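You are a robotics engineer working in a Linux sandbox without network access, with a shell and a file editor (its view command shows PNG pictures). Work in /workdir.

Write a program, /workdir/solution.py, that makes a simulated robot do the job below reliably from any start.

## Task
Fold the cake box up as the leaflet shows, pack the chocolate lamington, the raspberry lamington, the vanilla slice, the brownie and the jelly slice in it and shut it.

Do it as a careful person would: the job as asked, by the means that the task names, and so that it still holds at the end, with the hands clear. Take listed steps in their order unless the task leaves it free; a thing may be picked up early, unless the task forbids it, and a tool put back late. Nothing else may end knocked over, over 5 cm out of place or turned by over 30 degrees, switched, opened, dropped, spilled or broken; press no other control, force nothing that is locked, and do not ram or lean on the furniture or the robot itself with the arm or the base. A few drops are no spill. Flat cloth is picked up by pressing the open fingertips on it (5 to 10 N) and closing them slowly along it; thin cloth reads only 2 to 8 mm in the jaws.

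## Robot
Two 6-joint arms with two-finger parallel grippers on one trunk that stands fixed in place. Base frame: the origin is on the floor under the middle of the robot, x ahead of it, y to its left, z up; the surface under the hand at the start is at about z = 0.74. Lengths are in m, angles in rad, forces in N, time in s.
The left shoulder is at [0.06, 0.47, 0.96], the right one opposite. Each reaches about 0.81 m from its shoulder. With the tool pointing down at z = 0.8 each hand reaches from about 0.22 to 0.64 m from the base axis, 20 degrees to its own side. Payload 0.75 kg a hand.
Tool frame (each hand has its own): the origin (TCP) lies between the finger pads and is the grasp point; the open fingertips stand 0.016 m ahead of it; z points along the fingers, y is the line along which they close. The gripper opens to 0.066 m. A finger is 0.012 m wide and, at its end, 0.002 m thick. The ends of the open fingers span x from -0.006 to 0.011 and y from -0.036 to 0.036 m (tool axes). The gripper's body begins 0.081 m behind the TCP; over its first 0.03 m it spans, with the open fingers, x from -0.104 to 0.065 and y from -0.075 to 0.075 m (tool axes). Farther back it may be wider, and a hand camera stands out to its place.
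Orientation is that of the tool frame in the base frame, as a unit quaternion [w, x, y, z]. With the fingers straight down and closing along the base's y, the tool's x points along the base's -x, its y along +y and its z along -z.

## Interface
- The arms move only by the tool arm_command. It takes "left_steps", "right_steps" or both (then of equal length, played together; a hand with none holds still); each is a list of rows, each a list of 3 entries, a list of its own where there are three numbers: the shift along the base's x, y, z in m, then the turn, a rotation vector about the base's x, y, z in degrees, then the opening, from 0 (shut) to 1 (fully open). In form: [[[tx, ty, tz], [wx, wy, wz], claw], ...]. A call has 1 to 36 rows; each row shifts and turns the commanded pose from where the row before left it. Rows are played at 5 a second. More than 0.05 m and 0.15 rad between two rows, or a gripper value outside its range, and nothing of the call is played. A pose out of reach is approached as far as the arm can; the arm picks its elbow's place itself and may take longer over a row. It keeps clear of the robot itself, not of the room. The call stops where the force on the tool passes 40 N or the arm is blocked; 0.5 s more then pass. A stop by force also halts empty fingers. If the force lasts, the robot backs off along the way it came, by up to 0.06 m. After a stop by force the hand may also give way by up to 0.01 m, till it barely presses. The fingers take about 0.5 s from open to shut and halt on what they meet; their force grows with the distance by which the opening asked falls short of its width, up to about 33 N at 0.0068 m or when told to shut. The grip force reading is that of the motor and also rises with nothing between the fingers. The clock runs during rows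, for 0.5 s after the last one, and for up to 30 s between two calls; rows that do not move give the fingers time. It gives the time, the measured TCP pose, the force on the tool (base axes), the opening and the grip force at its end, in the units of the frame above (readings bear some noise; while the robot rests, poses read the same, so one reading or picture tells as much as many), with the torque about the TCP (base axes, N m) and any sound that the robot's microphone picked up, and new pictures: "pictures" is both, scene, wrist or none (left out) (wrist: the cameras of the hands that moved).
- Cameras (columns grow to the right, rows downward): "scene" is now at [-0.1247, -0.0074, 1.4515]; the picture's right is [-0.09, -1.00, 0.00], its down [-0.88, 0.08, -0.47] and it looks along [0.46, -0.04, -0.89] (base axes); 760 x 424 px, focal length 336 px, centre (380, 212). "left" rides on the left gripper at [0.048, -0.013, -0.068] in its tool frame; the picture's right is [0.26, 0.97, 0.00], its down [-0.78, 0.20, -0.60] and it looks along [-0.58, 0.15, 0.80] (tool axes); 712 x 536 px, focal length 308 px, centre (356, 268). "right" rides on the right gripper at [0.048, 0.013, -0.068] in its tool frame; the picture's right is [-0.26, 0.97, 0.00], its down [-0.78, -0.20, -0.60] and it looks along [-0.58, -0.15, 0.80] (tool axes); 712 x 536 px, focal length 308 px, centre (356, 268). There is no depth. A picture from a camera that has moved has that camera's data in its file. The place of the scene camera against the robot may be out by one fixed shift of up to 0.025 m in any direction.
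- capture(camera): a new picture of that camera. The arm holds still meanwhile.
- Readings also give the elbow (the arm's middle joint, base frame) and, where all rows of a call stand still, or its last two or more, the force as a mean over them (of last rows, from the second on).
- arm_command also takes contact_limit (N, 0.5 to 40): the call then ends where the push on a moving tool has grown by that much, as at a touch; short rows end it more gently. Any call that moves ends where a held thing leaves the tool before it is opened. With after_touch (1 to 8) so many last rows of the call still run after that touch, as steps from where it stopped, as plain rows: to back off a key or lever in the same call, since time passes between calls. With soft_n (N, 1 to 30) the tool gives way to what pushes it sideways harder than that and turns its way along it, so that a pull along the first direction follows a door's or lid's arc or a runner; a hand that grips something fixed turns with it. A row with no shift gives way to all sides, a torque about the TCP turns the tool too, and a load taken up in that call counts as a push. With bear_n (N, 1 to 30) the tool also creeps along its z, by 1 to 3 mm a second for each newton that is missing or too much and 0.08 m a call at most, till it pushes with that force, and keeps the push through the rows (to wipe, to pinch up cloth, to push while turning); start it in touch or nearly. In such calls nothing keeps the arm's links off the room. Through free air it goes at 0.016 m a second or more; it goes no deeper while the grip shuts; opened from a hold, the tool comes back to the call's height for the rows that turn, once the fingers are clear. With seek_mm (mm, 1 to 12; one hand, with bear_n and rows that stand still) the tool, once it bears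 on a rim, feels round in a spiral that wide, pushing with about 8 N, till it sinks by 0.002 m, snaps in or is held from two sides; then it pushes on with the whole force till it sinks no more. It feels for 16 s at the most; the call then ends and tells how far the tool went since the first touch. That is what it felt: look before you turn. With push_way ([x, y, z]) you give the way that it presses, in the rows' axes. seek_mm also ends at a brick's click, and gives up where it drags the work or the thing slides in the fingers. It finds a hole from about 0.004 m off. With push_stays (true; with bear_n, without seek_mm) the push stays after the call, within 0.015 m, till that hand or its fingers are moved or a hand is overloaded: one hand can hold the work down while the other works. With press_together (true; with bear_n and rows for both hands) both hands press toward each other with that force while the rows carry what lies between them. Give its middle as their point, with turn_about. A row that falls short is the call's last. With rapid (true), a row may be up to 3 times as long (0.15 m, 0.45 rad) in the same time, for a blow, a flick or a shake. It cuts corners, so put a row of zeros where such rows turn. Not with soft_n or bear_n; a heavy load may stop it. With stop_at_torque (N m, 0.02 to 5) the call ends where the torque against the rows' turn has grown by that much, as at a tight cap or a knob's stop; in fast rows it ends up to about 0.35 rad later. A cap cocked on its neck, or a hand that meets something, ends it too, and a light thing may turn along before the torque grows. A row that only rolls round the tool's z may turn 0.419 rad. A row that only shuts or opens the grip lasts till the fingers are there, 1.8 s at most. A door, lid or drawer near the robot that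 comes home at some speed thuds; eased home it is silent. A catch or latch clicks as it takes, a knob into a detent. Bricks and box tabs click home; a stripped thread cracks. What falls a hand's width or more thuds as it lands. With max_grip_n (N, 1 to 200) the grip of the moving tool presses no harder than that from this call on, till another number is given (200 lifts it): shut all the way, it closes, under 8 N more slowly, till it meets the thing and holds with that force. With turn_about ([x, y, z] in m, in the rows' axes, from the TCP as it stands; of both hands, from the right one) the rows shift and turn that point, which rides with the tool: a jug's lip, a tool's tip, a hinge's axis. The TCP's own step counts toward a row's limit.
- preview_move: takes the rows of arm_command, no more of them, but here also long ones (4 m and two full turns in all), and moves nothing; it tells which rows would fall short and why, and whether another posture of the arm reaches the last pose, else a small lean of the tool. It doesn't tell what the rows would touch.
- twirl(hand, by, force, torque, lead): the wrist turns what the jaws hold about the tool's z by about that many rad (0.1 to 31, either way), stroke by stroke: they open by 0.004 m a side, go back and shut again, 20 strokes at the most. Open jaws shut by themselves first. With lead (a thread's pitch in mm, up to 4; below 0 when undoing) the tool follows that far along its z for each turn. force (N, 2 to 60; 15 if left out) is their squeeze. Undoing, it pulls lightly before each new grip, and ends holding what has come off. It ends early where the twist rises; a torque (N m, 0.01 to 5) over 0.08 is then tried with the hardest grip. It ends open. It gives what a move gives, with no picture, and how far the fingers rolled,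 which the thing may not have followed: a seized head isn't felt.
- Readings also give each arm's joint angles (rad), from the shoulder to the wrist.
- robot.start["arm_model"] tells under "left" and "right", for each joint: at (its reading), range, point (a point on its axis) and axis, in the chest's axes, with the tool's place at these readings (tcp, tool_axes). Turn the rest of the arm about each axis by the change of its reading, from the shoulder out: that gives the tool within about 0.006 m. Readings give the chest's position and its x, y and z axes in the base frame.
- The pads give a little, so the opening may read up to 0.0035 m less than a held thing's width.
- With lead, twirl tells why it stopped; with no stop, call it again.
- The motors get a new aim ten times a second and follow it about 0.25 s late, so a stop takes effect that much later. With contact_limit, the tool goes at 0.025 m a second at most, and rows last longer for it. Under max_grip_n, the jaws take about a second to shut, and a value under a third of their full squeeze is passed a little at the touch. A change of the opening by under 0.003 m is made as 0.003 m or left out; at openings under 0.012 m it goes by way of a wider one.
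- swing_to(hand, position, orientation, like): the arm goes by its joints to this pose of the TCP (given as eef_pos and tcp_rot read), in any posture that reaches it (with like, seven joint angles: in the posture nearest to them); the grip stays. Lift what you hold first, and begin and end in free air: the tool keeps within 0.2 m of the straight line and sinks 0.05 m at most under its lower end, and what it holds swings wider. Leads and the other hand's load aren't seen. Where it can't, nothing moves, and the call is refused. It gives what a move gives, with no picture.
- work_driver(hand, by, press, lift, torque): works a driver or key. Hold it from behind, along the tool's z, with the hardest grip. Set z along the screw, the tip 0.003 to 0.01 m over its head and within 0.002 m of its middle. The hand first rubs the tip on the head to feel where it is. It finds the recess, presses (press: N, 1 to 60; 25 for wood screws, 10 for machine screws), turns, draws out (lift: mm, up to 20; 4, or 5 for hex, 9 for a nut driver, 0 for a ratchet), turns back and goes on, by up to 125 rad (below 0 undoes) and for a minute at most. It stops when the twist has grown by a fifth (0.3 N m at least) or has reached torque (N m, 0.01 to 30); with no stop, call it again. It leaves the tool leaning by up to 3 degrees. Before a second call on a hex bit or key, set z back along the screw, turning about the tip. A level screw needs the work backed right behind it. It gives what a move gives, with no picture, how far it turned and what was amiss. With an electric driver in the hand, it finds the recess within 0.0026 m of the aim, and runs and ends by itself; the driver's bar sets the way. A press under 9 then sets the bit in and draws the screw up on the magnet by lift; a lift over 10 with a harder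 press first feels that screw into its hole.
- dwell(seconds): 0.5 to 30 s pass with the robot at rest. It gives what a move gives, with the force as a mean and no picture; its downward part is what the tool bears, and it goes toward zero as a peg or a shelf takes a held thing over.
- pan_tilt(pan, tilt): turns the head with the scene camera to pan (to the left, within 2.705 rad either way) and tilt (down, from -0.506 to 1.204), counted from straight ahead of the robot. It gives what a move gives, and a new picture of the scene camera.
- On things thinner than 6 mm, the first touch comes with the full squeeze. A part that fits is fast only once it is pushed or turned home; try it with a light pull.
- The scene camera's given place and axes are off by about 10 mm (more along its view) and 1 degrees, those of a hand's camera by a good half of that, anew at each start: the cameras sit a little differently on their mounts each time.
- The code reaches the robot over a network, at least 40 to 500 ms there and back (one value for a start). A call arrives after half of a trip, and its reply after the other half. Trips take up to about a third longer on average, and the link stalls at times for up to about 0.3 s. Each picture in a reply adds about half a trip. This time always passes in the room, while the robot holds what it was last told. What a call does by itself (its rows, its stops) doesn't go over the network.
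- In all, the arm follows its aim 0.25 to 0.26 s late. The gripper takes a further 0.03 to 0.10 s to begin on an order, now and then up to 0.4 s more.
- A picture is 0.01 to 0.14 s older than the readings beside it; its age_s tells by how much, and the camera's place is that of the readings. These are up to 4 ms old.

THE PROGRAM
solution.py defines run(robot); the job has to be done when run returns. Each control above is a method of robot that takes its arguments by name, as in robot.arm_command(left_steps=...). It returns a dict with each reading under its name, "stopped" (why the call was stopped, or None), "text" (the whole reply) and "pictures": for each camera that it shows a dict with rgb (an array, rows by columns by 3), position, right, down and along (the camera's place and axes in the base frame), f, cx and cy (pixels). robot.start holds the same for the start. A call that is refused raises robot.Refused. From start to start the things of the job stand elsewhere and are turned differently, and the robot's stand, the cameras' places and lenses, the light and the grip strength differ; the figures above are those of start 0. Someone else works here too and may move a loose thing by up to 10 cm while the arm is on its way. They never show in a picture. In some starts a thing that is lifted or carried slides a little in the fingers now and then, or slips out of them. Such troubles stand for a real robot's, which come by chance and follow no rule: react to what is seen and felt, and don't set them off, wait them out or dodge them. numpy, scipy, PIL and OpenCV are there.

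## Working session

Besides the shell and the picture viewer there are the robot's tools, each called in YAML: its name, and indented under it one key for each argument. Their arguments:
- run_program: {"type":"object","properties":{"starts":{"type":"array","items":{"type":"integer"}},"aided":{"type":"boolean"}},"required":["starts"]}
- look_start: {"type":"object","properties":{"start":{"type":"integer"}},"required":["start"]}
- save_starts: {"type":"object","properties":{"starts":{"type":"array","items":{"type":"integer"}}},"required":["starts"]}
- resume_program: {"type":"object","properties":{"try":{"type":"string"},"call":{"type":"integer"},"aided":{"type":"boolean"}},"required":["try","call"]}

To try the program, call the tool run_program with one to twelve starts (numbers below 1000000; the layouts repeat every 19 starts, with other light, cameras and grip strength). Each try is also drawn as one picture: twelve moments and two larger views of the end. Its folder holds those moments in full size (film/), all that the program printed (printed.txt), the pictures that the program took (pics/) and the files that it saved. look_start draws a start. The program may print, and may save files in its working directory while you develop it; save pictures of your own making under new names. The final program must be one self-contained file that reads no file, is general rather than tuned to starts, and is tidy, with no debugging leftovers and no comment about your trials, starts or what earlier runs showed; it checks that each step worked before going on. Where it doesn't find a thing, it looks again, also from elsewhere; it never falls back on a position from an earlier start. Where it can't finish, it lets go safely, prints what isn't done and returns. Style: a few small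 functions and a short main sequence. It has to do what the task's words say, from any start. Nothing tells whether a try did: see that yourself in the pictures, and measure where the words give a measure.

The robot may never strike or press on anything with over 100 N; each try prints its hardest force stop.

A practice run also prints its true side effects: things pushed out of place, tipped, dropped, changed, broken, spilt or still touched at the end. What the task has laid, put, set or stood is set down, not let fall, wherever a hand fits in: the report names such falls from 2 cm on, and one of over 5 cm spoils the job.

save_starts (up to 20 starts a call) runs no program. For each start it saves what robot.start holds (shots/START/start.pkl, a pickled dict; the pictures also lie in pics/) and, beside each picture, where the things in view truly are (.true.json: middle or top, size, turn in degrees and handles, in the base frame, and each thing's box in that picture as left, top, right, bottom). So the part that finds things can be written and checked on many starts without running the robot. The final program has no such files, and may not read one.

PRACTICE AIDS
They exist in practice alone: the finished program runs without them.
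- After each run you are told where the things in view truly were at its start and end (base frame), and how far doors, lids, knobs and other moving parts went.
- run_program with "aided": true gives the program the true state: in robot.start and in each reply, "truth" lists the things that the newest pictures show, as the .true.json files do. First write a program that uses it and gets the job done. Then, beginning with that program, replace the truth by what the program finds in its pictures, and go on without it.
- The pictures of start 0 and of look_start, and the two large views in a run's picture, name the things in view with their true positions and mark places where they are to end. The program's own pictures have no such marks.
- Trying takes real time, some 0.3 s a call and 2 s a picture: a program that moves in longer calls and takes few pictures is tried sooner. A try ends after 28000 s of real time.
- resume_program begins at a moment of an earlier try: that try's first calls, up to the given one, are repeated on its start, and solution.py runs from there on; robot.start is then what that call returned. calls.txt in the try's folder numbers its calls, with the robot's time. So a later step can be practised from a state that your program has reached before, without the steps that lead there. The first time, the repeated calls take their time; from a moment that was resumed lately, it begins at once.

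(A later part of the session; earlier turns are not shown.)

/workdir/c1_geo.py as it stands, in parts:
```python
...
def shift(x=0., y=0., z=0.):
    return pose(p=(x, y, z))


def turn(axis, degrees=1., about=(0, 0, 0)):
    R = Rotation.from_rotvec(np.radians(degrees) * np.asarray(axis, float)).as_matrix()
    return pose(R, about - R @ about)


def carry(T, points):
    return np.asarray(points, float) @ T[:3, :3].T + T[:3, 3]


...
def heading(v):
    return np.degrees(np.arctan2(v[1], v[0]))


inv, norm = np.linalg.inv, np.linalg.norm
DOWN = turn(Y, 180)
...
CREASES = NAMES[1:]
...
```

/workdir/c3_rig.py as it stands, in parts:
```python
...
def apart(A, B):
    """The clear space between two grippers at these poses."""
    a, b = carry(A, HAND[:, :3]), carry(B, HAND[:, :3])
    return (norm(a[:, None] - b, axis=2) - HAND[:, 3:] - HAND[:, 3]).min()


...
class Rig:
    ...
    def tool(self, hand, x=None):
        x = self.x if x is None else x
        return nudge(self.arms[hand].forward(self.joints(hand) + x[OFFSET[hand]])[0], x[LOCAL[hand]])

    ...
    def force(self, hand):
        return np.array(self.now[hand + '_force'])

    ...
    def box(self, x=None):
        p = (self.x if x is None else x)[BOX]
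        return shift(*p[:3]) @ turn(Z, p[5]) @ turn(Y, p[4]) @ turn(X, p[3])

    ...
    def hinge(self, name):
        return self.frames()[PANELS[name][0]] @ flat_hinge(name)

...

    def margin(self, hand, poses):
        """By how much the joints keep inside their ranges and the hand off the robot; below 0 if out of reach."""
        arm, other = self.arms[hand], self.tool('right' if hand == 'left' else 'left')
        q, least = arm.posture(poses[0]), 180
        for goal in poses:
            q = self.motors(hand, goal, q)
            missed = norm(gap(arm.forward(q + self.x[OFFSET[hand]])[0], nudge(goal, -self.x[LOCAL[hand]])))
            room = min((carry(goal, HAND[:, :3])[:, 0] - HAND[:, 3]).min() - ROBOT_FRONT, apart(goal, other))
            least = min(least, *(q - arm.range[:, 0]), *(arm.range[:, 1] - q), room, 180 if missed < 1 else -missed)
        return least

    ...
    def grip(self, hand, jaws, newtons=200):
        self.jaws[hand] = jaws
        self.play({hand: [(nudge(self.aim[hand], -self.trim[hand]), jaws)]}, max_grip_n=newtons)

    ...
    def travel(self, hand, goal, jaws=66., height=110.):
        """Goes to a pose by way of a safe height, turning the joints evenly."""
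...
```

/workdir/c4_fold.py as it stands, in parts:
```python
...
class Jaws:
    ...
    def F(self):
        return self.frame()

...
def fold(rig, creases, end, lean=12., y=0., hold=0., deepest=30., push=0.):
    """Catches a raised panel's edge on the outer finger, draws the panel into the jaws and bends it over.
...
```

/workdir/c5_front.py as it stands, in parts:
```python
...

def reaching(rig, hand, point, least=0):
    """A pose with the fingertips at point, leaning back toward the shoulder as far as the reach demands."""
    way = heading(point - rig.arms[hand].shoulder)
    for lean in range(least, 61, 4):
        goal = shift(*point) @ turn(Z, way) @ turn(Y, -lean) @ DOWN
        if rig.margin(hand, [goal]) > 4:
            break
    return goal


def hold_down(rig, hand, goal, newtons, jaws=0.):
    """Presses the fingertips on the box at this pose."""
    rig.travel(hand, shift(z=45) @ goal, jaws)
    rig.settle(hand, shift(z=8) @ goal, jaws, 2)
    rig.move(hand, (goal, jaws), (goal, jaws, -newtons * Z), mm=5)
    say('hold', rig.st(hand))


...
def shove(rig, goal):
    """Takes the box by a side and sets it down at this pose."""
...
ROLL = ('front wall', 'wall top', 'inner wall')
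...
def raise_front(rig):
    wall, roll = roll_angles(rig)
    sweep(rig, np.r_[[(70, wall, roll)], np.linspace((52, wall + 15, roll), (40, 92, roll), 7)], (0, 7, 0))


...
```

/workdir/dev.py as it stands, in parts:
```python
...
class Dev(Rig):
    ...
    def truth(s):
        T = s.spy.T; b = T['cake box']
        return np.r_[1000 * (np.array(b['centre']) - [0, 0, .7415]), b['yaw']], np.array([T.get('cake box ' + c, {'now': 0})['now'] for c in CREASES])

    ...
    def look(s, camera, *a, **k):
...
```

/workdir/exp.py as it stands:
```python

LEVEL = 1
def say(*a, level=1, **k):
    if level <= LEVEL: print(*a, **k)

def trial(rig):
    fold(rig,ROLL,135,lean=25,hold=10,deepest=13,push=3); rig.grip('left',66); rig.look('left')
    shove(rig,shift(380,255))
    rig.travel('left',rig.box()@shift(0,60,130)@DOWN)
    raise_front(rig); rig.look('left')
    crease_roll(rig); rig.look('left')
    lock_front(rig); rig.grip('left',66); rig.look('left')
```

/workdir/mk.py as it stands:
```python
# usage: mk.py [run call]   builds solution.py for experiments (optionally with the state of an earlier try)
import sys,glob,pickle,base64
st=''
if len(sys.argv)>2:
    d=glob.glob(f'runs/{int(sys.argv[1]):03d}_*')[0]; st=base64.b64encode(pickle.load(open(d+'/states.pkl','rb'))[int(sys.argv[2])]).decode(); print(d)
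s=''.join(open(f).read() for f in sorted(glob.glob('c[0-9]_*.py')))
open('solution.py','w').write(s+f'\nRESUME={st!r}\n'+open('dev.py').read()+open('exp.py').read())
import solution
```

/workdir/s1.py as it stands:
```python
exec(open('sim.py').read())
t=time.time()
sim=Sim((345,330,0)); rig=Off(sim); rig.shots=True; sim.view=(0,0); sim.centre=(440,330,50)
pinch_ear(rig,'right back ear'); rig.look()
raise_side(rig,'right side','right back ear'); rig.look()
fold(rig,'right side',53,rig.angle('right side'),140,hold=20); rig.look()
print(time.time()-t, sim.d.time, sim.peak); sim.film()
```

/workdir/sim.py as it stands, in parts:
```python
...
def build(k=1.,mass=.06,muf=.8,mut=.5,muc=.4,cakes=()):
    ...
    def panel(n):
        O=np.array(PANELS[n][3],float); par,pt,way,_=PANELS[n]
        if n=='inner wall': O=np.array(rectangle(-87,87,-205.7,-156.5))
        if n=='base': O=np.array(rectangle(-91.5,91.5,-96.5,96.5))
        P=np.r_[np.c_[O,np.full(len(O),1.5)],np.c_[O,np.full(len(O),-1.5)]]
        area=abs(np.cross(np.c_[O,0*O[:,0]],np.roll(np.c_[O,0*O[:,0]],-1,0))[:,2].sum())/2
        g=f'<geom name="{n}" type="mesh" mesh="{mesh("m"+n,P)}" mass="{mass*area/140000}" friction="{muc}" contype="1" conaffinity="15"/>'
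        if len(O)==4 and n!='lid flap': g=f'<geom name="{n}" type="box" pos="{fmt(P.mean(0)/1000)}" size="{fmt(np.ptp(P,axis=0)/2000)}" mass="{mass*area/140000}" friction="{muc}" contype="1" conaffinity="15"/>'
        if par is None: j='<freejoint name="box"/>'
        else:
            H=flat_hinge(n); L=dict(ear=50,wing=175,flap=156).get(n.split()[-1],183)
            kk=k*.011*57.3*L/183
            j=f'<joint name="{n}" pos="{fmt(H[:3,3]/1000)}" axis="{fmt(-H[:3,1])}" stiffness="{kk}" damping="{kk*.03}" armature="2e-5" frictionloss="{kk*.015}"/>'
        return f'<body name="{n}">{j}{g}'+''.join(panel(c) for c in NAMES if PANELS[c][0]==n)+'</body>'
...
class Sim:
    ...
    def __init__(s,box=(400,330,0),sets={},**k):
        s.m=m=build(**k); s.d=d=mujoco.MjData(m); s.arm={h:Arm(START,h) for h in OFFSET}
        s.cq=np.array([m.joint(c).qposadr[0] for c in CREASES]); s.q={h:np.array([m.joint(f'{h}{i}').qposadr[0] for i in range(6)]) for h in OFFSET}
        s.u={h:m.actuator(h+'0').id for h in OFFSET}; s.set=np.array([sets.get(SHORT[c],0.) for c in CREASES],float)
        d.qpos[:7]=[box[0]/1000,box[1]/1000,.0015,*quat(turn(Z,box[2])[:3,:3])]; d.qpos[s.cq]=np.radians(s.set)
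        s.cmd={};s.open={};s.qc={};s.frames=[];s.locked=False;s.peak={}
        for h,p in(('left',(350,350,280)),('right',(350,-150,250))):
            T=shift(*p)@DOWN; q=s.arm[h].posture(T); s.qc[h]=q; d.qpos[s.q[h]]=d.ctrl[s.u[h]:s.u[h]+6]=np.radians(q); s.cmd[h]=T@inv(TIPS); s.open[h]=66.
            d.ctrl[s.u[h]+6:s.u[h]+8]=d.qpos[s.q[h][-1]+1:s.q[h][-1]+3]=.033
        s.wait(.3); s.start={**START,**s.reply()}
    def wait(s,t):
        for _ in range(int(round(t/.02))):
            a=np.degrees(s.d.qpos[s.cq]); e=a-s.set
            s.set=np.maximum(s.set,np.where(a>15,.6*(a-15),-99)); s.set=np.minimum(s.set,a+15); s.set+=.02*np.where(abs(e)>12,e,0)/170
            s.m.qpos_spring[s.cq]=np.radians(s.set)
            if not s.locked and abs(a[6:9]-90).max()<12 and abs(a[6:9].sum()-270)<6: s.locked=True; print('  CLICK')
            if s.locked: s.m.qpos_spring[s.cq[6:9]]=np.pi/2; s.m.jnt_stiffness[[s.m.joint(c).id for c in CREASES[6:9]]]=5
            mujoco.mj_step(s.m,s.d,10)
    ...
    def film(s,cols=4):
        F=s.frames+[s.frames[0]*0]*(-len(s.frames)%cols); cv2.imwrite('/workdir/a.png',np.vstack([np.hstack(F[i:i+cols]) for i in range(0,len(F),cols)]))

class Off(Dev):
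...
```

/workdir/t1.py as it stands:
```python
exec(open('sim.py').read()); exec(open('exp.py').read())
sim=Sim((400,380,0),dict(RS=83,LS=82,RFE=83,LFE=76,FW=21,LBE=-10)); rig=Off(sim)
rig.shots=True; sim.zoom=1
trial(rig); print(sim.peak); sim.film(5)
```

View /workdir/a.png

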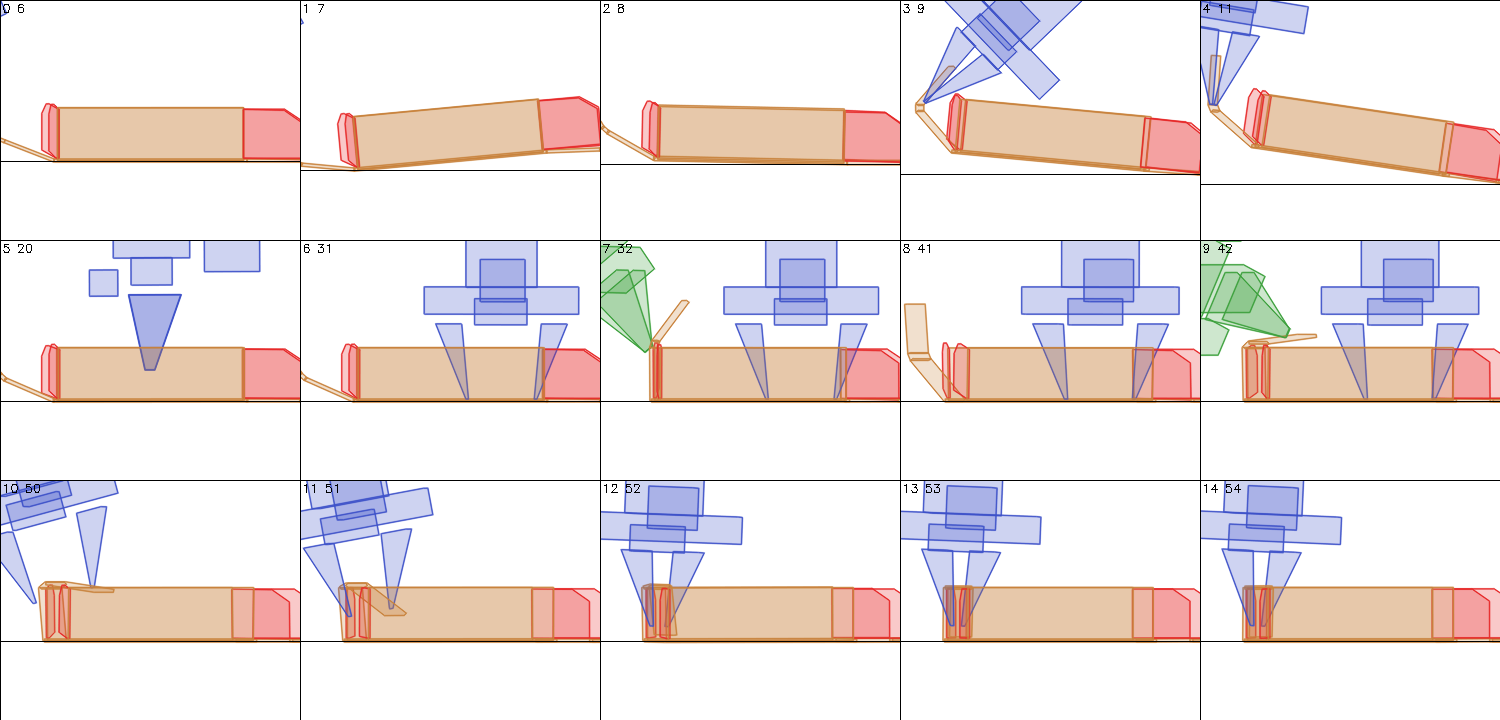

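```bash
cd /workdir; python3 - <<'E'
s=open('c5_front.py').read()
a=s.index("def reaching"); b=s.index("def hold_down(")
s=s[:a]+'''def reaching(rig, hand, point, least=0):
    """A pose with the fingertips at point, leaning back toward the shoulder as far as the reach demands."""
    way = heading(point - rig.arms[hand].shoulder)
    return max((shift(*point) @ turn(Z, way) @ turn(Y, -lean) @ DOWN for lean in range(least, 53, 4)),
               key=lambda goal: min(4, rig.margin(hand, [goal], alone=True)))


'''+s[b:]
open('c5_front.py','w').write(s)
s=open('c3_rig.py').read()
s=s.replace("def margin(self, hand, poses):","def margin(self, hand, poses, alone=False):").replace("apart(goal, other))","180 if alone else apart(goal, other))")
open('c3_rig.py','w').write(s)
E
python3 t1.py | sed 's/ \[/\n[/g' | cut -c1-220 | tail -18;  python3 mk.py 39 196
```

```text
[31](-1,51,3 w66 g0 F0,0,28 b0,0,-0 y-0 RS=83 LS=83 RFE=83 LFE=76 LBE=-10 FW=24 WT=18 IW=18 | Lf+1/base:14 Lf-1/base:8)

[32](4,-102,53 w0 g15 F-14,-36,10 b5,0,-0 y1 RS=84 LS=81 RFE=90 LFE=91 LBE=-10 FW=90 WT=19 IW=18 | Lf+1/base:15 Lf-1/base:14 WT/LFE:1 Rf-1/WT:12)=> RS=82 LS=81 RFE=84 LFE=80 LBE=-10 FW=51 WT=18 IW=18
hold 
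[41](-2,50,3 w66 g0 F-0,-0,28 b0,-0,-0 y-0 RS=82 LS=81 RFE=84 LFE=80 LBE=-10 FW=50 WT=18 IW=18 | Lf+1/base:14 Lf-1/base:8)
 
[42] right hand out of reach
[ -1.6  -3.1 -11.2  -0.8   0.4  -0. ]

[42](-3,-58,64 w0 g14 F-2,-2,4 b3,0,-0 y1 RS=85 LS=85 RFE=89 LFE=89 LBE=-10 FW=86 WT=53 IW=41 | Lf+1/base:16 Lf-1/base:15 WT/LFE:1 Rf+1/IW:3 Rf-1/IW:3)=> RS=83 LS=82 RFE=84 LFE=83 LBE=-10 FW=57 WT=34 IW=25
lock 
[50](-0,-77,46 w58 g0 F-1,-1,12 b1,12,-0 y0 RS=85 LS=85 RFE=89 LFE=89 LBE=-10 FW=84 WT=58 IW=47 | IW/LFE:1 Lf+1/IW:7)
[51](2,-76,29 w40 g5 F6,-4,6 b3,5,-0 y0 RS=88 LS=88 RFE=89 LFE=89 LBE=-10 FW=86 WT=67 IW=64 | FW/RFE:2 IW/RFE:4 FW/LFE:2 IW/LFE:5 Lf-1/FW:3 Lf+1/IW:10)
[52](-10,-109,16 w13 g14 F8,-8,-3 b-9,-17,0 y0 RS=89 LS=89 RFE=90 LFE=90 LBE=-10 FW=89 WT=76 IW=99 | WT/RFE:5 IW/RFE:6 WT/LFE:3 IW/LFE:6 Lf-1/FW:14 Lf+1/IW:14)  CLICK

[53](-12,-110,16 w9 g33 F7,-7,-3 b-11,-17,0 y0 RS=90 LS=90 RFE=90 LFE=90 LBE=-10 FW=91 WT=91 IW=90 | FW/RFE:3 WT/RFE:5 IW/RFE:13 FW/LFE:2 WT/LFE:2 IW/LFE:13 Lf-1/FW:33 Lf+1/IW:33)
[54](-12,-111,16 w9 g33 F1,-0,5 b-11,-17,0 y0 RS=90 LS=90 RFE=90 LFE=90 LBE=-10 FW=91 WT=91 IW=90 | FW/RFE:3 WT/RFE:4 IW/RFE:13 FW/LFE:3 WT/LFE:4 IW/LFE:13 Lf-1/FW:33 Lf+1/IW:33)=> RS=90 LS=90 RFE=89 LFE=89 LBE=-10 FW=90
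{}
runs/039_start10
```

resume_program:
  try: "039_start10"
  call: 196
  aided: true

```text
start 10: the program ran to its end; ended at 673 s after 71 calls; force stops 1, the hardest at 40 N; side effects: none; picture: runs/040_start10/film.png
truly, at the start (base frame, m): cake box middle [0.409, 0.338, 0.741], turned 4.0 degrees; chocolate lamington middle [0.464, -0.157, 0.764], turned 58.0 degrees; cake box inside top [0.409, 0.34, 0.743], turned 4.0 degrees; raspberry lamington middle [0.505, -0.091, 0.764], turned 58.0 degrees; vanilla slice middle [0.392, -0.112, 0.763], turned 58.0 degrees; brownie middle [0.432, -0.047, 0.762], turned 58.0 degrees; jelly slice middle [0.327, -0.046, 0.763], turned 58.0 degrees; cake box front wall middle [0.418, 0.215, 0.741], turned to -0.0 degrees (shut 90.0, open 0.0); cake box wall top middle [0.42, 0.185, 0.741], turned to -0.0 degrees (shut 90.0, open 0.0); cake box left front ear middle [0.3, 0.207, 0.741], turned to -0.0 degrees (shut 90.0, open 0.0); cake box inner wall middle [0.423, 0.156, 0.741], turned to -0.0 degrees (shut 90.0, open 0.0); cake box left side middle [0.291, 0.329, 0.741], turned to 0.0 degrees (shut 90.0, open 0.0); cake box right front ear middle [0.536, 0.225, 0.741], turned to -0.0 degrees (shut 90.0, open 0.0); cake box right side middle [0.526, 0.347, 0.741], turned to 0.0 degrees (shut 90.0, open 0.0); cake board middle [0.412, -0.08, 0.745], turned 58.0 degrees; cake box back wall middle [0.399, 0.461, 0.741], turned to -0.0 degrees (shut 90.0, open 0.0)
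truly, at the end (base frame, m): cake box middle [0.384, 0.275, 0.742], turned 5.0 degrees; chocolate lamington middle [0.464, -0.157, 0.764], turned 58.0 degrees; cake box inside top [0.384, 0.277, 0.743], turned 5.0 degrees; vanilla slice middle [0.392, -0.112, 0.763], turned 58.0 degrees; brownie middle [0.432, -0.047, 0.762], turned 58.0 degrees; jelly slice middle [0.327, -0.046, 0.763], turned 58.0 degrees; cake box inner wall middle [0.394, 0.15, 0.819], turned to 33.5 degrees (shut 90.0, open 0.0); cake box wall top middle [0.394, 0.15, 0.79], turned to 3.5 degrees (shut 90.0, open 0.0); cake box front wall middle [0.393, 0.165, 0.764], turned to 58.1 degrees (shut 90.0, open 0.0); cake box left front ear middle [0.32, 0.17, 0.776], turned to 77.0 degrees (shut 90.0, open 0.0); cake box right front ear middle [0.464, 0.185, 0.776], turned to 84.1 degrees (shut 90.0, open 0.0); cake box left side middle [0.285, 0.268, 0.767], turned to 71.8 degrees (shut 90.0, open 0.0); cake box right side middle [0.484, 0.283, 0.767], turned to 71.8 degrees (shut 90.0, open 0.0); cake board middle [0.412, -0.08, 0.745], turned 58.0 degrees; cake box back wall middle [0.374, 0.398, 0.742], turned to -0.1 degrees (shut 90.0, open 0.0); cake box left back ear middle [0.271, 0.389, 0.765], turned to -9.0 degrees (shut 90.0, open 0.0)
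truly, parts that move: cake box front wall turns from 90 (shut) to 0 (open) degrees: -0 at the start, -5.5 to 101 on the way, 58.1 at the end; cake box wall top turns from 90 (shut) to 0 (open) degrees: -0 at the start, -0.2 to 16 on the way, 3.5 at the end; cake box left front ear turns from 90 (shut) to 0 (open) degrees: -0 at the start, -6 to 128.7 on the way, 77 at the end; cake box inner wall turns from 90 (shut) to 0 (open) degrees: -0 at the start, -0 to 74.6 on the way, 33.5 at the end; cake box left side turns from 90 (shut) to 0 (open) degrees: 0 at the start, 0 to 89.3 on the way, 71.8 at the end; cake box right front ear turns from 90 (shut) to 0 (open) degrees: -0 at the start, -2.3 to 144.5 on the way, 84.1 at the end; cake box right side turns from 90 (shut) to 0 (open) degrees: 0 at the start, 0 to 91.1 on the way, 71.8 at the end; cake box back wall turns from 90 (shut) to 0 (open) degrees: -0 at the start, -3 to 1.3 on the way, -0.1 at the end
23:40:36
fold d13  [206](98,-0,29 w38 g0 F7,5,-3 b-1,2,0 y0 RS=83 LS=82 RFE=83 LFE=76 LBE=-10 FW=21) [207](93,3,34 w7 g33 F-7,-6,5 b-1,5,0 y0 RS=83 LS=82 RFE=83 LFE=75 LBE=-10 FW=12 WT=11 IW=13) [208](73,1,66 w2 g33 F5,5,-1 b-3,2,0 y0 RS=83 LS=82 RFE=83 LFE=75 LBE=-10 FW=30 WT=14 IW=15) [209](-0,-2,80 w2 g33 F-1,1,2 b-4,9,2 y0 RS=83 LS=79 RFE=83 LFE=78 LBE=-10 FW=49 WT=14 IW=71) [211](74,-2,66 w2 g33 F-4,-4,1 b-8,1,1 y0 RS=83 LS=79 RFE=83 LFE=75 LBE=-10 FW=26 IW=38)=> RS=83 LS=79 RFE=83 LFE=75 LBE=-10 FW=25 IW=38
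shove  [221](-107,-118,32 w2 g34 F-2,3,6 b-17,-119,0 y1 RS=83 LS=88 RFE=83 LFE=75 LBE=-10 FW=17 IW=38)[ 1.7  4.5 -0.  -0.  -0.   1.4] RS=83 LS=86 RFE=83 LFE=75 LBE=-10 FW=20 IW=38
hold  [232](0,51,3 w66 g0 F5,-2,28 b2,-1,-1 y1 RS=83 LS=86 RFE=83 LFE=75 LBE=-10 FW=21 IW=38)
 [233](-6,-87,56 w0 g26 F-3,-16,7 b3,2,-1 y2 RS=79 LS=75 RFE=144 LFE=129 LBE=-10 FW=98 WT=6 IW=43)=> RS=69 LS=70 RFE=85 LFE=76 LBE=-9 FW=58 IW=42
hold  [246](-1,50,3 w65 g0 F-0,0,25 b-0,-0,-1 y1 RS=69 LS=70 RFE=85 LFE=76 LBE=-9 FW=58 IW=42)
  [247] stopped in row 17 (right hand): the force on the tool passed its limit at 40 N (the readings are from after the stop); t
 [247](-10,-64,69 w0 g0 F2,5,1 b2,2,-1 y2 RS=72 LS=72 RFE=120 LFE=119 LBE=-9 FW=97 WT=14 IW=59)=> RS=72 LS=72 RFE=85 LFE=77 LBE=-9 FW=58 WT=6 IW=43
lock  [259](-2,-71,45 w58 g0 F1,-0,3 b-3,41,0 y1 RS=72 LS=72 RFE=84 LFE=76 LBE=-9 FW=46 WT=5 IW=43) [260](-12,-87,21 w39 g0 F5,-5,-3 b-3,41,0 y1 RS=72 LS=72 RFE=84 LFE=76 LBE=-9 FW=46 WT=5 IW=43) [261](-9,-109,32 w11 g13 F-1,5,12 b0,9,0 y2 RS=72 LS=72 RFE=84 LFE=80 LBE=-9 FW=65 WT=14 IW=34) [262](-8,-109,32 w10 g29 F1,5,16 b0,9,0 y3 RS=72 LS=72 RFE=84 LFE=80 LBE=-9 FW=65 WT=14 IW=33) [263](-8,-109,32 w10 g29 F-3,8,26 b0,8,0 y3 RS=72 LS=72 RFE=84 LFE=80 LBE=-9 FW=65 WT=16 IW=32)=> RS=72 LS=72 RFE=84 LFE=77 LBE=-9 FW=58 WT=4 IW=34
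real 266 calls 267
```

View /workdir/runs/040_start10/film.png

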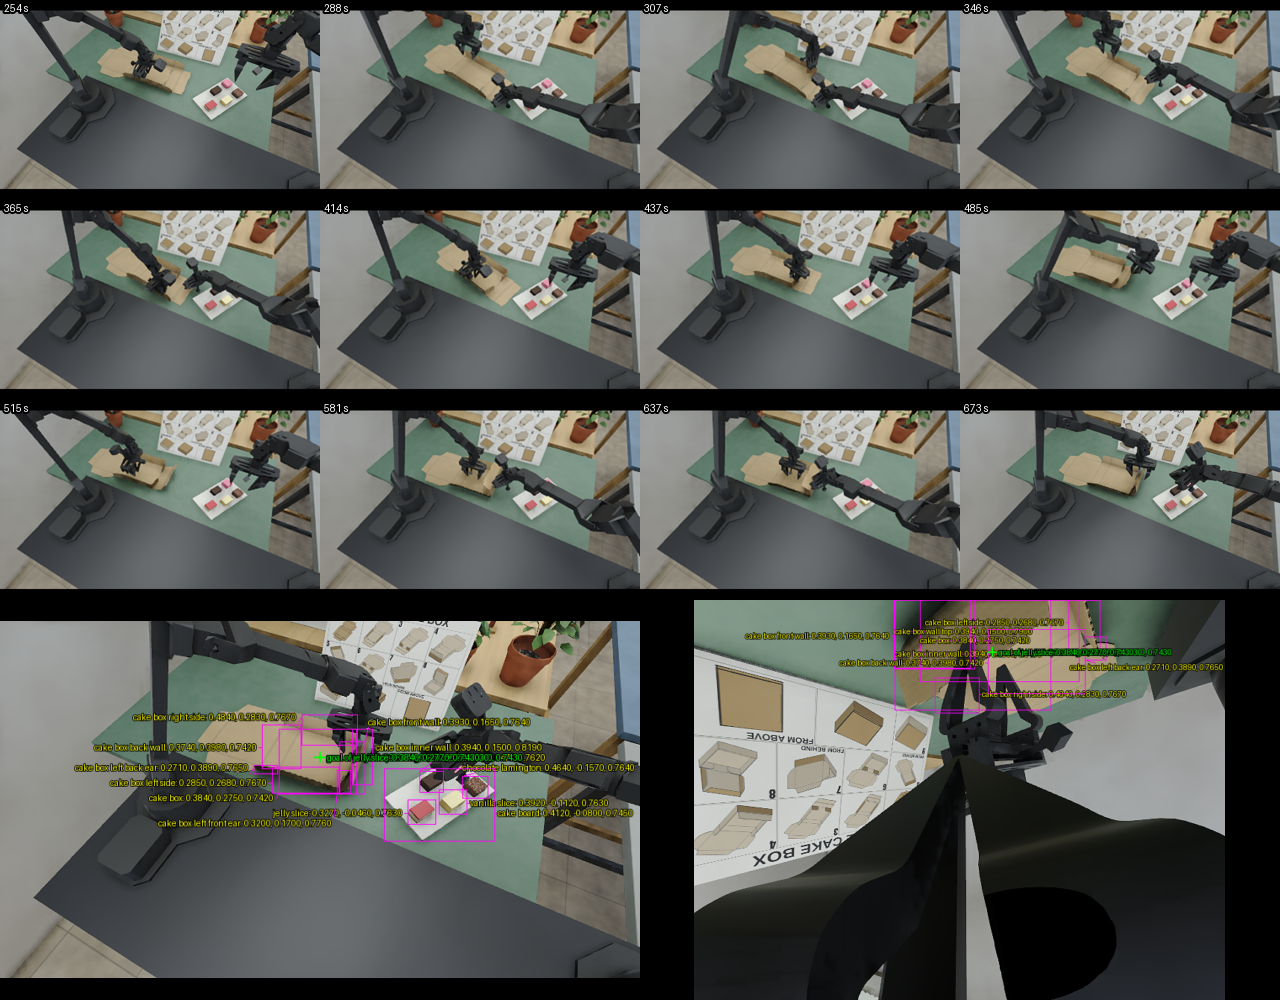

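```bash
cd /workdir; ls runs/040*/film runs/040*/*.jpg; sed -n 230,250p runs/040*/calls.txt | tr '\n' ';'
```

```text
runs/040_start10/see_198_left.jpg
runs/040_start10/see_215_left.jpg
runs/040_start10/see_224_left.jpg
runs/040_start10/see_238_left.jpg
runs/040_start10/see_252_left.jpg
runs/040_start10/see_254_left.jpg
runs/040_start10/see_267_left.jpg

runs/040_start10/film:
00_254s.png
01_288s.png
02_307s.png
03_346s.png
04_365s.png
05_414s.png
06_437s.png
07_485s.png
08_515s.png
09_581s.png
10_637s.png
11_673s.png
230 541.9 s arm_command;231 543.0 s arm_command;232 545.3 s arm_command;233 549.7 s arm_command;234 580.6 s dwell;235 583.4 s arm_command;236 585.8 s arm_command;237 588.8 s arm_command;238 589.2 s capture;239 592.2 s arm_command;240 593.7 s arm_command;241 594.8 s arm_command;242 596.4 s arm_command;243 597.9 s arm_command;244 599.0 s arm_command;245 600.0 s arm_command;246 602.3 s arm_command;247 606.5 s arm_command;248 637.3 s dwell;249 640.8 s arm_command;250 643.2 s arm_command;
```

```bash
cd /workdir
cat > exp.py <<'E'

LEVEL = 1
def say(*a, level=1, **k):
    if level <= LEVEL: print(*a, **k)

def trial(rig):
    mv=rig.move
    def slow(hand,*way,**k):
        if len(way)<4: return mv(hand,*way,**k)
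        for w in way:
            r=mv(hand,w,**k); a=rig.truth()[1]; F=rig.hinge('front wall'); p=carry(inv(F),rig.tool('left')[:3,3])
            print('\n   ',a[6:9],a[6:9].sum().round(),p[::2],(F[:3,:3].T@rig.force('left'))[::2],round(F[:3,1]@rig.now['left_wrist_torque'],2),round(rig.truth()[0][2]),end='')
        return r
    rig.move=slow
    fold(rig,ROLL,150,lean=25,hold=10,deepest=13,push=7); rig.grip('left',66); rig.look('left')
E
python3 mk.py 39 196
```

```text
runs/039_start10
```

resume_program:
  try: "039_start10"
  call: 196
  aided: true

```text
start 10: the program ran to its end; ended at 534 s after 46 calls; force stops 0; side effects: none; picture: runs/041_start10/film.png
truly, at the start (base frame, m): cake box middle [0.409, 0.338, 0.741], turned 4.0 degrees; chocolate lamington middle [0.464, -0.157, 0.764], turned 58.0 degrees; cake box inside top [0.409, 0.34, 0.743], turned 4.0 degrees; raspberry lamington middle [0.505, -0.091, 0.764], turned 58.0 degrees; vanilla slice middle [0.392, -0.112, 0.763], turned 58.0 degrees; brownie middle [0.432, -0.047, 0.762], turned 58.0 degrees; jelly slice middle [0.327, -0.046, 0.763], turned 58.0 degrees; cake box front wall middle [0.418, 0.215, 0.741], turned to -0.0 degrees (shut 90.0, open 0.0); cake box wall top middle [0.42, 0.185, 0.741], turned to -0.0 degrees (shut 90.0, open 0.0); cake box left front ear middle [0.3, 0.207, 0.741], turned to -0.0 degrees (shut 90.0, open 0.0); cake box inner wall middle [0.423, 0.156, 0.741], turned to -0.0 degrees (shut 90.0, open 0.0); cake box left side middle [0.291, 0.329, 0.741], turned to 0.0 degrees (shut 90.0, open 0.0); cake box right front ear middle [0.536, 0.225, 0.741], turned to -0.0 degrees (shut 90.0, open 0.0); cake box right side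 middle [0.526, 0.347, 0.741], turned to 0.0 degrees (shut 90.0, open 0.0); cake board middle [0.412, -0.08, 0.745], turned 58.0 degrees; cake box back wall middle [0.399, 0.461, 0.741], turned to -0.0 degrees (shut 90.0, open 0.0)
truly, at the end (base frame, m): cake box middle [0.388, 0.38, 0.742], turned 2.0 degrees; chocolate lamington middle [0.464, -0.157, 0.764], turned 58.0 degrees; cake box inside top [0.388, 0.382, 0.743], turned 2.0 degrees; raspberry lamington middle [0.505, -0.091, 0.764], turned 58.0 degrees; vanilla slice middle [0.392, -0.112, 0.763], turned 58.0 degrees; brownie middle [0.432, -0.047, 0.762], turned 58.0 degrees; jelly slice middle [0.327, -0.046, 0.763], turned 58.0 degrees; cake box inner wall middle [0.393, 0.219, 0.787], turned to 49.9 degrees (shut 90.0, open 0.0); cake box wall top middle [0.393, 0.231, 0.761], turned to 0.3 degrees (shut 90.0, open 0.0); cake box front wall middle [0.392, 0.259, 0.751], turned to 20.1 degrees (shut 90.0, open 0.0); cake box right front ear middle [0.457, 0.286, 0.771], turned to 83.0 degrees (shut 90.0, open 0.0); cake box left front ear middle [0.324, 0.278, 0.772], turned to 75.4 degrees (shut 90.0, open 0.0); cake box right side middle [0.483, 0.383, 0.768], turned to 83.2 degrees (shut 90.0, open 0.0); cake box left side middle [0.293, 0.378, 0.768], turned to 80.8 degrees (shut 90.0, open 0.0); cake board middle [0.412, -0.08, 0.745], turned 58.0 degrees; leaflet middle [0.722, 0.198, 0.873], turned -86.0 degrees
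truly, parts that move: cake box front wall turns from 90 (shut) to 0 (open) degrees: -0 at the start, -0 to 41.5 on the way, 20.1 at the end; cake box wall top turns from 90 (shut) to 0 (open) degrees: -0 at the start, -0 to 14 on the way, 0.3 at the end; cake box left front ear turns from 90 (shut) to 0 (open) degrees: -0 at the start, -0 to 76.4 on the way, 75.4 at the end; cake box inner wall turns from 90 (shut) to 0 (open) degrees: -0 at the start, -0 to 98 on the way, 49.9 at the end; cake box left side turns from 90 (shut) to 0 (open) degrees: 0 at the start, 0 to 82.1 on the way, 80.8 at the end; cake box right front ear turns from 90 (shut) to 0 (open) degrees: -0 at the start, -0 to 83.1 on the way, 83 at the end; cake box right side turns from 90 (shut) to 0 (open) degrees: 0 at the start, 0 to 83.2 on the way, 83.2 at the end; cake box back wall turns from 90 (shut) to 0 (open) degrees: -0 at the start, -0 to 2 on the way, -0 at the end
23:48:15
fold d13  [205](98,0,28 w38 g0 F6,5,-3 b-2,2,0 y1 RS=83 LS=82 RFE=83 LFE=76 LBE=-10 FW=21) [206](92,3,32 w7 g33 F-7,-5,5 b-3,5,0 y1 RS=83 LS=82 RFE=83 LFE=75 LBE=-10 FW=10 WT=12 IW=14)
    [ 6.1 12.9 18.2] 37.0 [91.4 30.7] [2.4 4.3] 0.56 0
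    [ 9.8 12.9 18.9] 42.0 [90.  37.3] [ 3.  -0.5] 0.14 0
    [14.3 12.9 19. ] 46.0 [87.4 44.7] [ 3.6 -1.1] 0.12 0
    [17.7 12.9 20.5] 51.0 [83.2 51.1] [ 4.5 -0.8] 0.09 0
    [20.9 12.9 22.2] 56.0 [79.2 56.7] [ 5.1 -0.5] 0.12 0
    [23.7 13.1 24.3] 61.0 [74.9 61.4] [ 4.  -1.2] 0.04 0 [212](76,-4,61 w2 g33 F4,5,-1 b-8,1,0 y1 RS=83 LS=82 RFE=83 LFE=75 LBE=-10 FW=24 WT=13 IW=24)
    [27.2 13.7 28.4] 69.0 [67.7 67.5] [5.4 0.3] 0.36 0
    [30.1 13.9 33. ] 77.0 [60.2 71.9] [4.5 0.1] 0.3 0
    [33.3 14.  36.8] 84.0 [52.2 75.7] [4.6 0.5] 0.28 0
    [36.  14.  40.4] 90.0 [43.3 77.8] [ 3.4 -0.8] 0.26 0
    [38.4 14.  44.3] 97.0 [35.3 80. ] [ 3.6 -1.5] 0.23 0
    [39.8 14.  49.3] 103.0 [27.4 80. ] [ 3.1 -2. ] 0.24 0
    [41.3 14.  54.2] 110.0 [19.4 80. ] [ 2.3 -1.8] 0.22 0
    [41.4 14.  60.7] 116.0 [12.7 78.5] [0.2 2.2] 0.21 0
    [41.5 14.  67. ] 122.0 [ 5.3 77. ] [0.4 1.5] 0.26 0
    [41.4 14.  73.7] 129.0 [-1.  74.2] [-0.8  1.7] 0.28 0
    [41.2 13.4 80.8] 135.0 [-5.9 71.1] [0.1 2.9] 0.28 0
    [40.9 12.9 88.2] 142.0 [-9.4 67.9] [0.2 1.6] 0.31 0
    [40.5 12.5 95.5] 148.0 [-14.2  65.6] [-0.7  2.4] 0.29 1 [225](-14,-8,66 w2 g33 F-1,-2,2 b-10,23,1 y-0 RS=83 LS=81 RFE=83 LFE=76 LBE=-10 FW=40 WT=12 IW=96)
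    [34.8  8.7 98. ] 142.0 [-10.2  68.9] [ 0.4 -4.1] -0.14 3
    [33.3  7.8 93.2] 134.0 [-5.5 72.9] [-0.5 -4.3] -0.12 4
    [32.1  7.  88.7] 128.0 [-0.7 74.3] [-0.4 -3.7] -0.08 4
    [30.7  6.2 84.2] 121.0 [ 6.4 76.9] [ 1.1 -4. ] -0.05 4
    [29.7  5.4 79.3] 114.0 [13. 79.] [ 0.9 -3.1] -0.02 4
    [28.1  4.7 75. ] 108.0 [19.9 79.6] [-1.7 -0.2] 0.02 4
    [26.5  3.9 70.8] 101.0 [28.4 80. ] [-1.6  0.4] -0.03 5
    [25.3  3.2 66.4] 95.0 [36.  78.4] [-2.8  1.1] -0.07 4
    [24.1  2.4 62.2] 89.0 [43.8 77. ] [-3.   0.6] -0.14 4
    [23.   1.6 57.7] 82.0 [52.7 75. ] [-2.6  0.3] -0.11 3
    [21.7  1.  54. ] 77.0 [60.7 70.3] [-3.7  0. ] -0.2 3
    [20.5  0.3 50.1] 71.0 [68.2 65.7] [-4.5  0.2] -0.17 2 [238](69,-7,65 w2 g33 F-5,-5,0 b-15,2,2 y1 RS=83 LS=81 RFE=83 LFE=75 LBE=-10 FW=20 IW=50)=> RS=83 LS=81 RFE=83 LFE=75 LBE=-10 FW=20 IW=50
real 96 calls 242
```

```bash
cd /workdir
python3 - <<'E'
s=open('sim.py').read()
s=s.replace('kk=k*.011*57.3*L/183','kk=k*.22/15*57.3*L/183').replace('frictionloss="{kk*.015}"','frictionloss="{kk*.035}" solimpfriction=".995 .999 .001"').replace('damping="{kk*.03}"','damping="{kk*.01}"')
s=s.replace("d.qpos[s.cq]=np.radians(s.set)\n","d.qpos[s.cq]=np.radians(s.set); s.cj=np.array([m.joint(c).id for c in CREASES]); s.k0=m.jnt_stiffness[s.cj].copy()\n        s.reach=15+np.maximum(0,s.set)*.75; s.set=s.set-.11*s.reach*(s.set>5)\n")
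a=s.index("            s.set=np.maximum(s.set,np.where(a>15"); b=s.index("            s.m.qpos_spring[s.cq]")
s=s[:a]+'''            s.set=np.maximum(s.set,np.where(a>15,.52*(a-15),-99)); s.reach=np.maximum(s.reach,a-s.set); s.set=np.minimum(s.set,a+s.reach); s.set+=.02*np.where(abs(e)>12,e,0)/160
            s.m.jnt_stiffness[s.cj]=s.k0*15/s.reach
'''+s[b:]
open('sim.py','w').write(s)
E
cat > exp.py <<'E'

LEVEL = 1
def say(*a, level=1, **k):
    if level <= LEVEL: print(*a, **k)

def trial(rig):
    fold(rig,ROLL,135,lean=25,hold=10,deepest=13,push=3); rig.grip('left',66); rig.look('left')
    shove(rig,shift(380,255))
    rig.travel('left',rig.box()@shift(0,60,130)@DOWN)
    raise_front(rig); rig.look('left')
E
cat > t1.py <<'E'
exec(open('sim.py').read()); exec(open('exp.py').read())
sim=Sim((400,380,0),dict(RS=83,LS=82,RFE=83,LFE=76,FW=21,LBE=-10)); rig=Off(sim)
rig.shots=True; sim.zoom=1
trial(rig); print(sim.peak); sim.film(5)
E
python3 t1.py | sed 's/ \[/\n[/g' | cut -c1-220; python3 s1.py | sed 's/ \[/\n[/g' | cut -c1-220
```

```text
fold d13 
[9](98,-0,26 w39 g0 F0,-0,5 b-0,-0,-0 y-0 RS=83 LS=82 RFE=83 LFE=76 LBE=-10 FW=21 | )
[10](88,2,33 w6 g33 F-9,-9,9 b1,-0,0 y-0 RS=83 LS=82 RFE=83 LFE=76 LBE=-10 FW=10 WT=13 IW=21 | Lf+1/IW:31 Lf-1/IW:31)
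[11](66,2,66 w2 g33 F9,10,-4 b0,2,1 y0 RS=83 LS=82 RFE=83 LFE=76 LBE=-10 FW=33 WT=9 IW=17 | Lf+1/IW:32 Lf-1/IW:31)
[12](-6,-3,73 w2 g33 F0,-0,7 b-1,28,4 y-2 RS=83 LS=78 RFE=83 LFE=76 LBE=-10 FW=44 WT=32 IW=52 | BW/RBE:1 Lf+1/IW:39 Lf-1/IW:41)
[14](70,-3,61 w2 g33 F-11,-10,3 b-6,-18,22 y0 RS=82 LS=76 RFE=80 LFE=74 LBE=-9 FW=23 WT=12 IW=25 LID=3 | Lf+1/WT:12 Lf+1/IW:21 Lf-1/IW:33)=> RS=82 LS=76 RFE=80 LFE=74 LBE=-9 FW=23 WT=12 IW=25
shove 
[22](-105,-104,31 w2 g33 F-6,7,9 b-11,-106,-0 y-0 RS=81 LS=85 RFE=80 LFE=75 LBE=-9 FW=21 WT=12 IW=25 | Lf+1/LS:33 Lf-1/LS:33)[4.3 2.  0.  0.  0.  0.5] RS=81 LS=84 RFE=80 LFE=75 LBE=-9 FW=21 WT=12 IW=25
hold 
[33](-0,51,3 w66 g0 F-1,1,30 b0,2,-0 y-0 RS=81 LS=84 RFE=80 LFE=75 LBE=-9 FW=23 WT=12 IW=25 | Lf+1/base:8 Lf-1/base:20)

[34](3,-92,61 w0 g15 F-16,-39,8 b6,3,-0 y2 RS=80 LS=74 RFE=99 LFE=98 LBE=-9 FW=92 WT=19 IW=29 RW=2 | Lf+1/base:12 Lf-1/base:19 FW/RFE:1 IW/LFE:1 Rf-1/IW:6)=> RS=80 LS=74 RFE=89 LFE=83 LBE=-9 FW=55 WT=14 IW=27 RW=2
{}
pinch 
[7](61,8,-1 w66 g1 F-1,2,28 b0,0,-0 y0  | Lf+1/table:22) L4.7 T-0.72 n 2 
[10](61,8,-1 w66 g1 F-0,1,26 b-0,-0,0 y-0  | Lf+1/table:14 Lf-1/RS:6) L2.4 T-0.14

[11](61,8,-1 w64 g8 F0,1,25 b0,2,0 y0  | Lf+1/table:11 Lf-1/RS:15)
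[12](23,18,4 w0 g8 F-0,-0,6 b-2,7,-0 y2 RBE=7 | )=> RBE=8 LBE=2
edge 
[17](27,127,3 w66 g0 F0,-0,7 b-0,-0,0 y-0 RBE=8 LBE=2 | )
[18](27,127,3 w48 g25 F0,-0,6 b-0,-0,0 y0 RBE=8 LBE=2 | Lf+1/RBE:25 Lf-1/RBE:25)
[19](12,126,26 w48 g25 F3,0,12 b-5,1,2 y-1 RS=51 RBE=6 | Lf+1/RBE:25 Lf-1/RBE:26 Lf-1/BW:1)
[21](23,125,23 w48 g25 F-5,2,9 b1,-3,5 y0 RS=23 RBE=4 LBE=2 LW=2 | Lf+1/RBE:25 Lf-1/RBE:25)=> RS=21 RBE=8 LW=2Traceback (most recent call last):
  File "/workdir/s1.py", line 6, in <module>
    fold(rig,'right side',53,rig.angle('right side'),140,hold=20); rig.look()
    ~~~~^^^^^^^^^^^^^^^^^^^^^^^^^^^^^^^^^^^^^^^^^^^^^^^^^^^^^^^^^
  File "<string>", line 734, in fold
  File "<string>", line 609, in __init__
  File "<string>", line 613, in F
  File "<string>", line 734, in <lambda>
  File "<string>", line 396, in hinge
KeyError: 'r'
```

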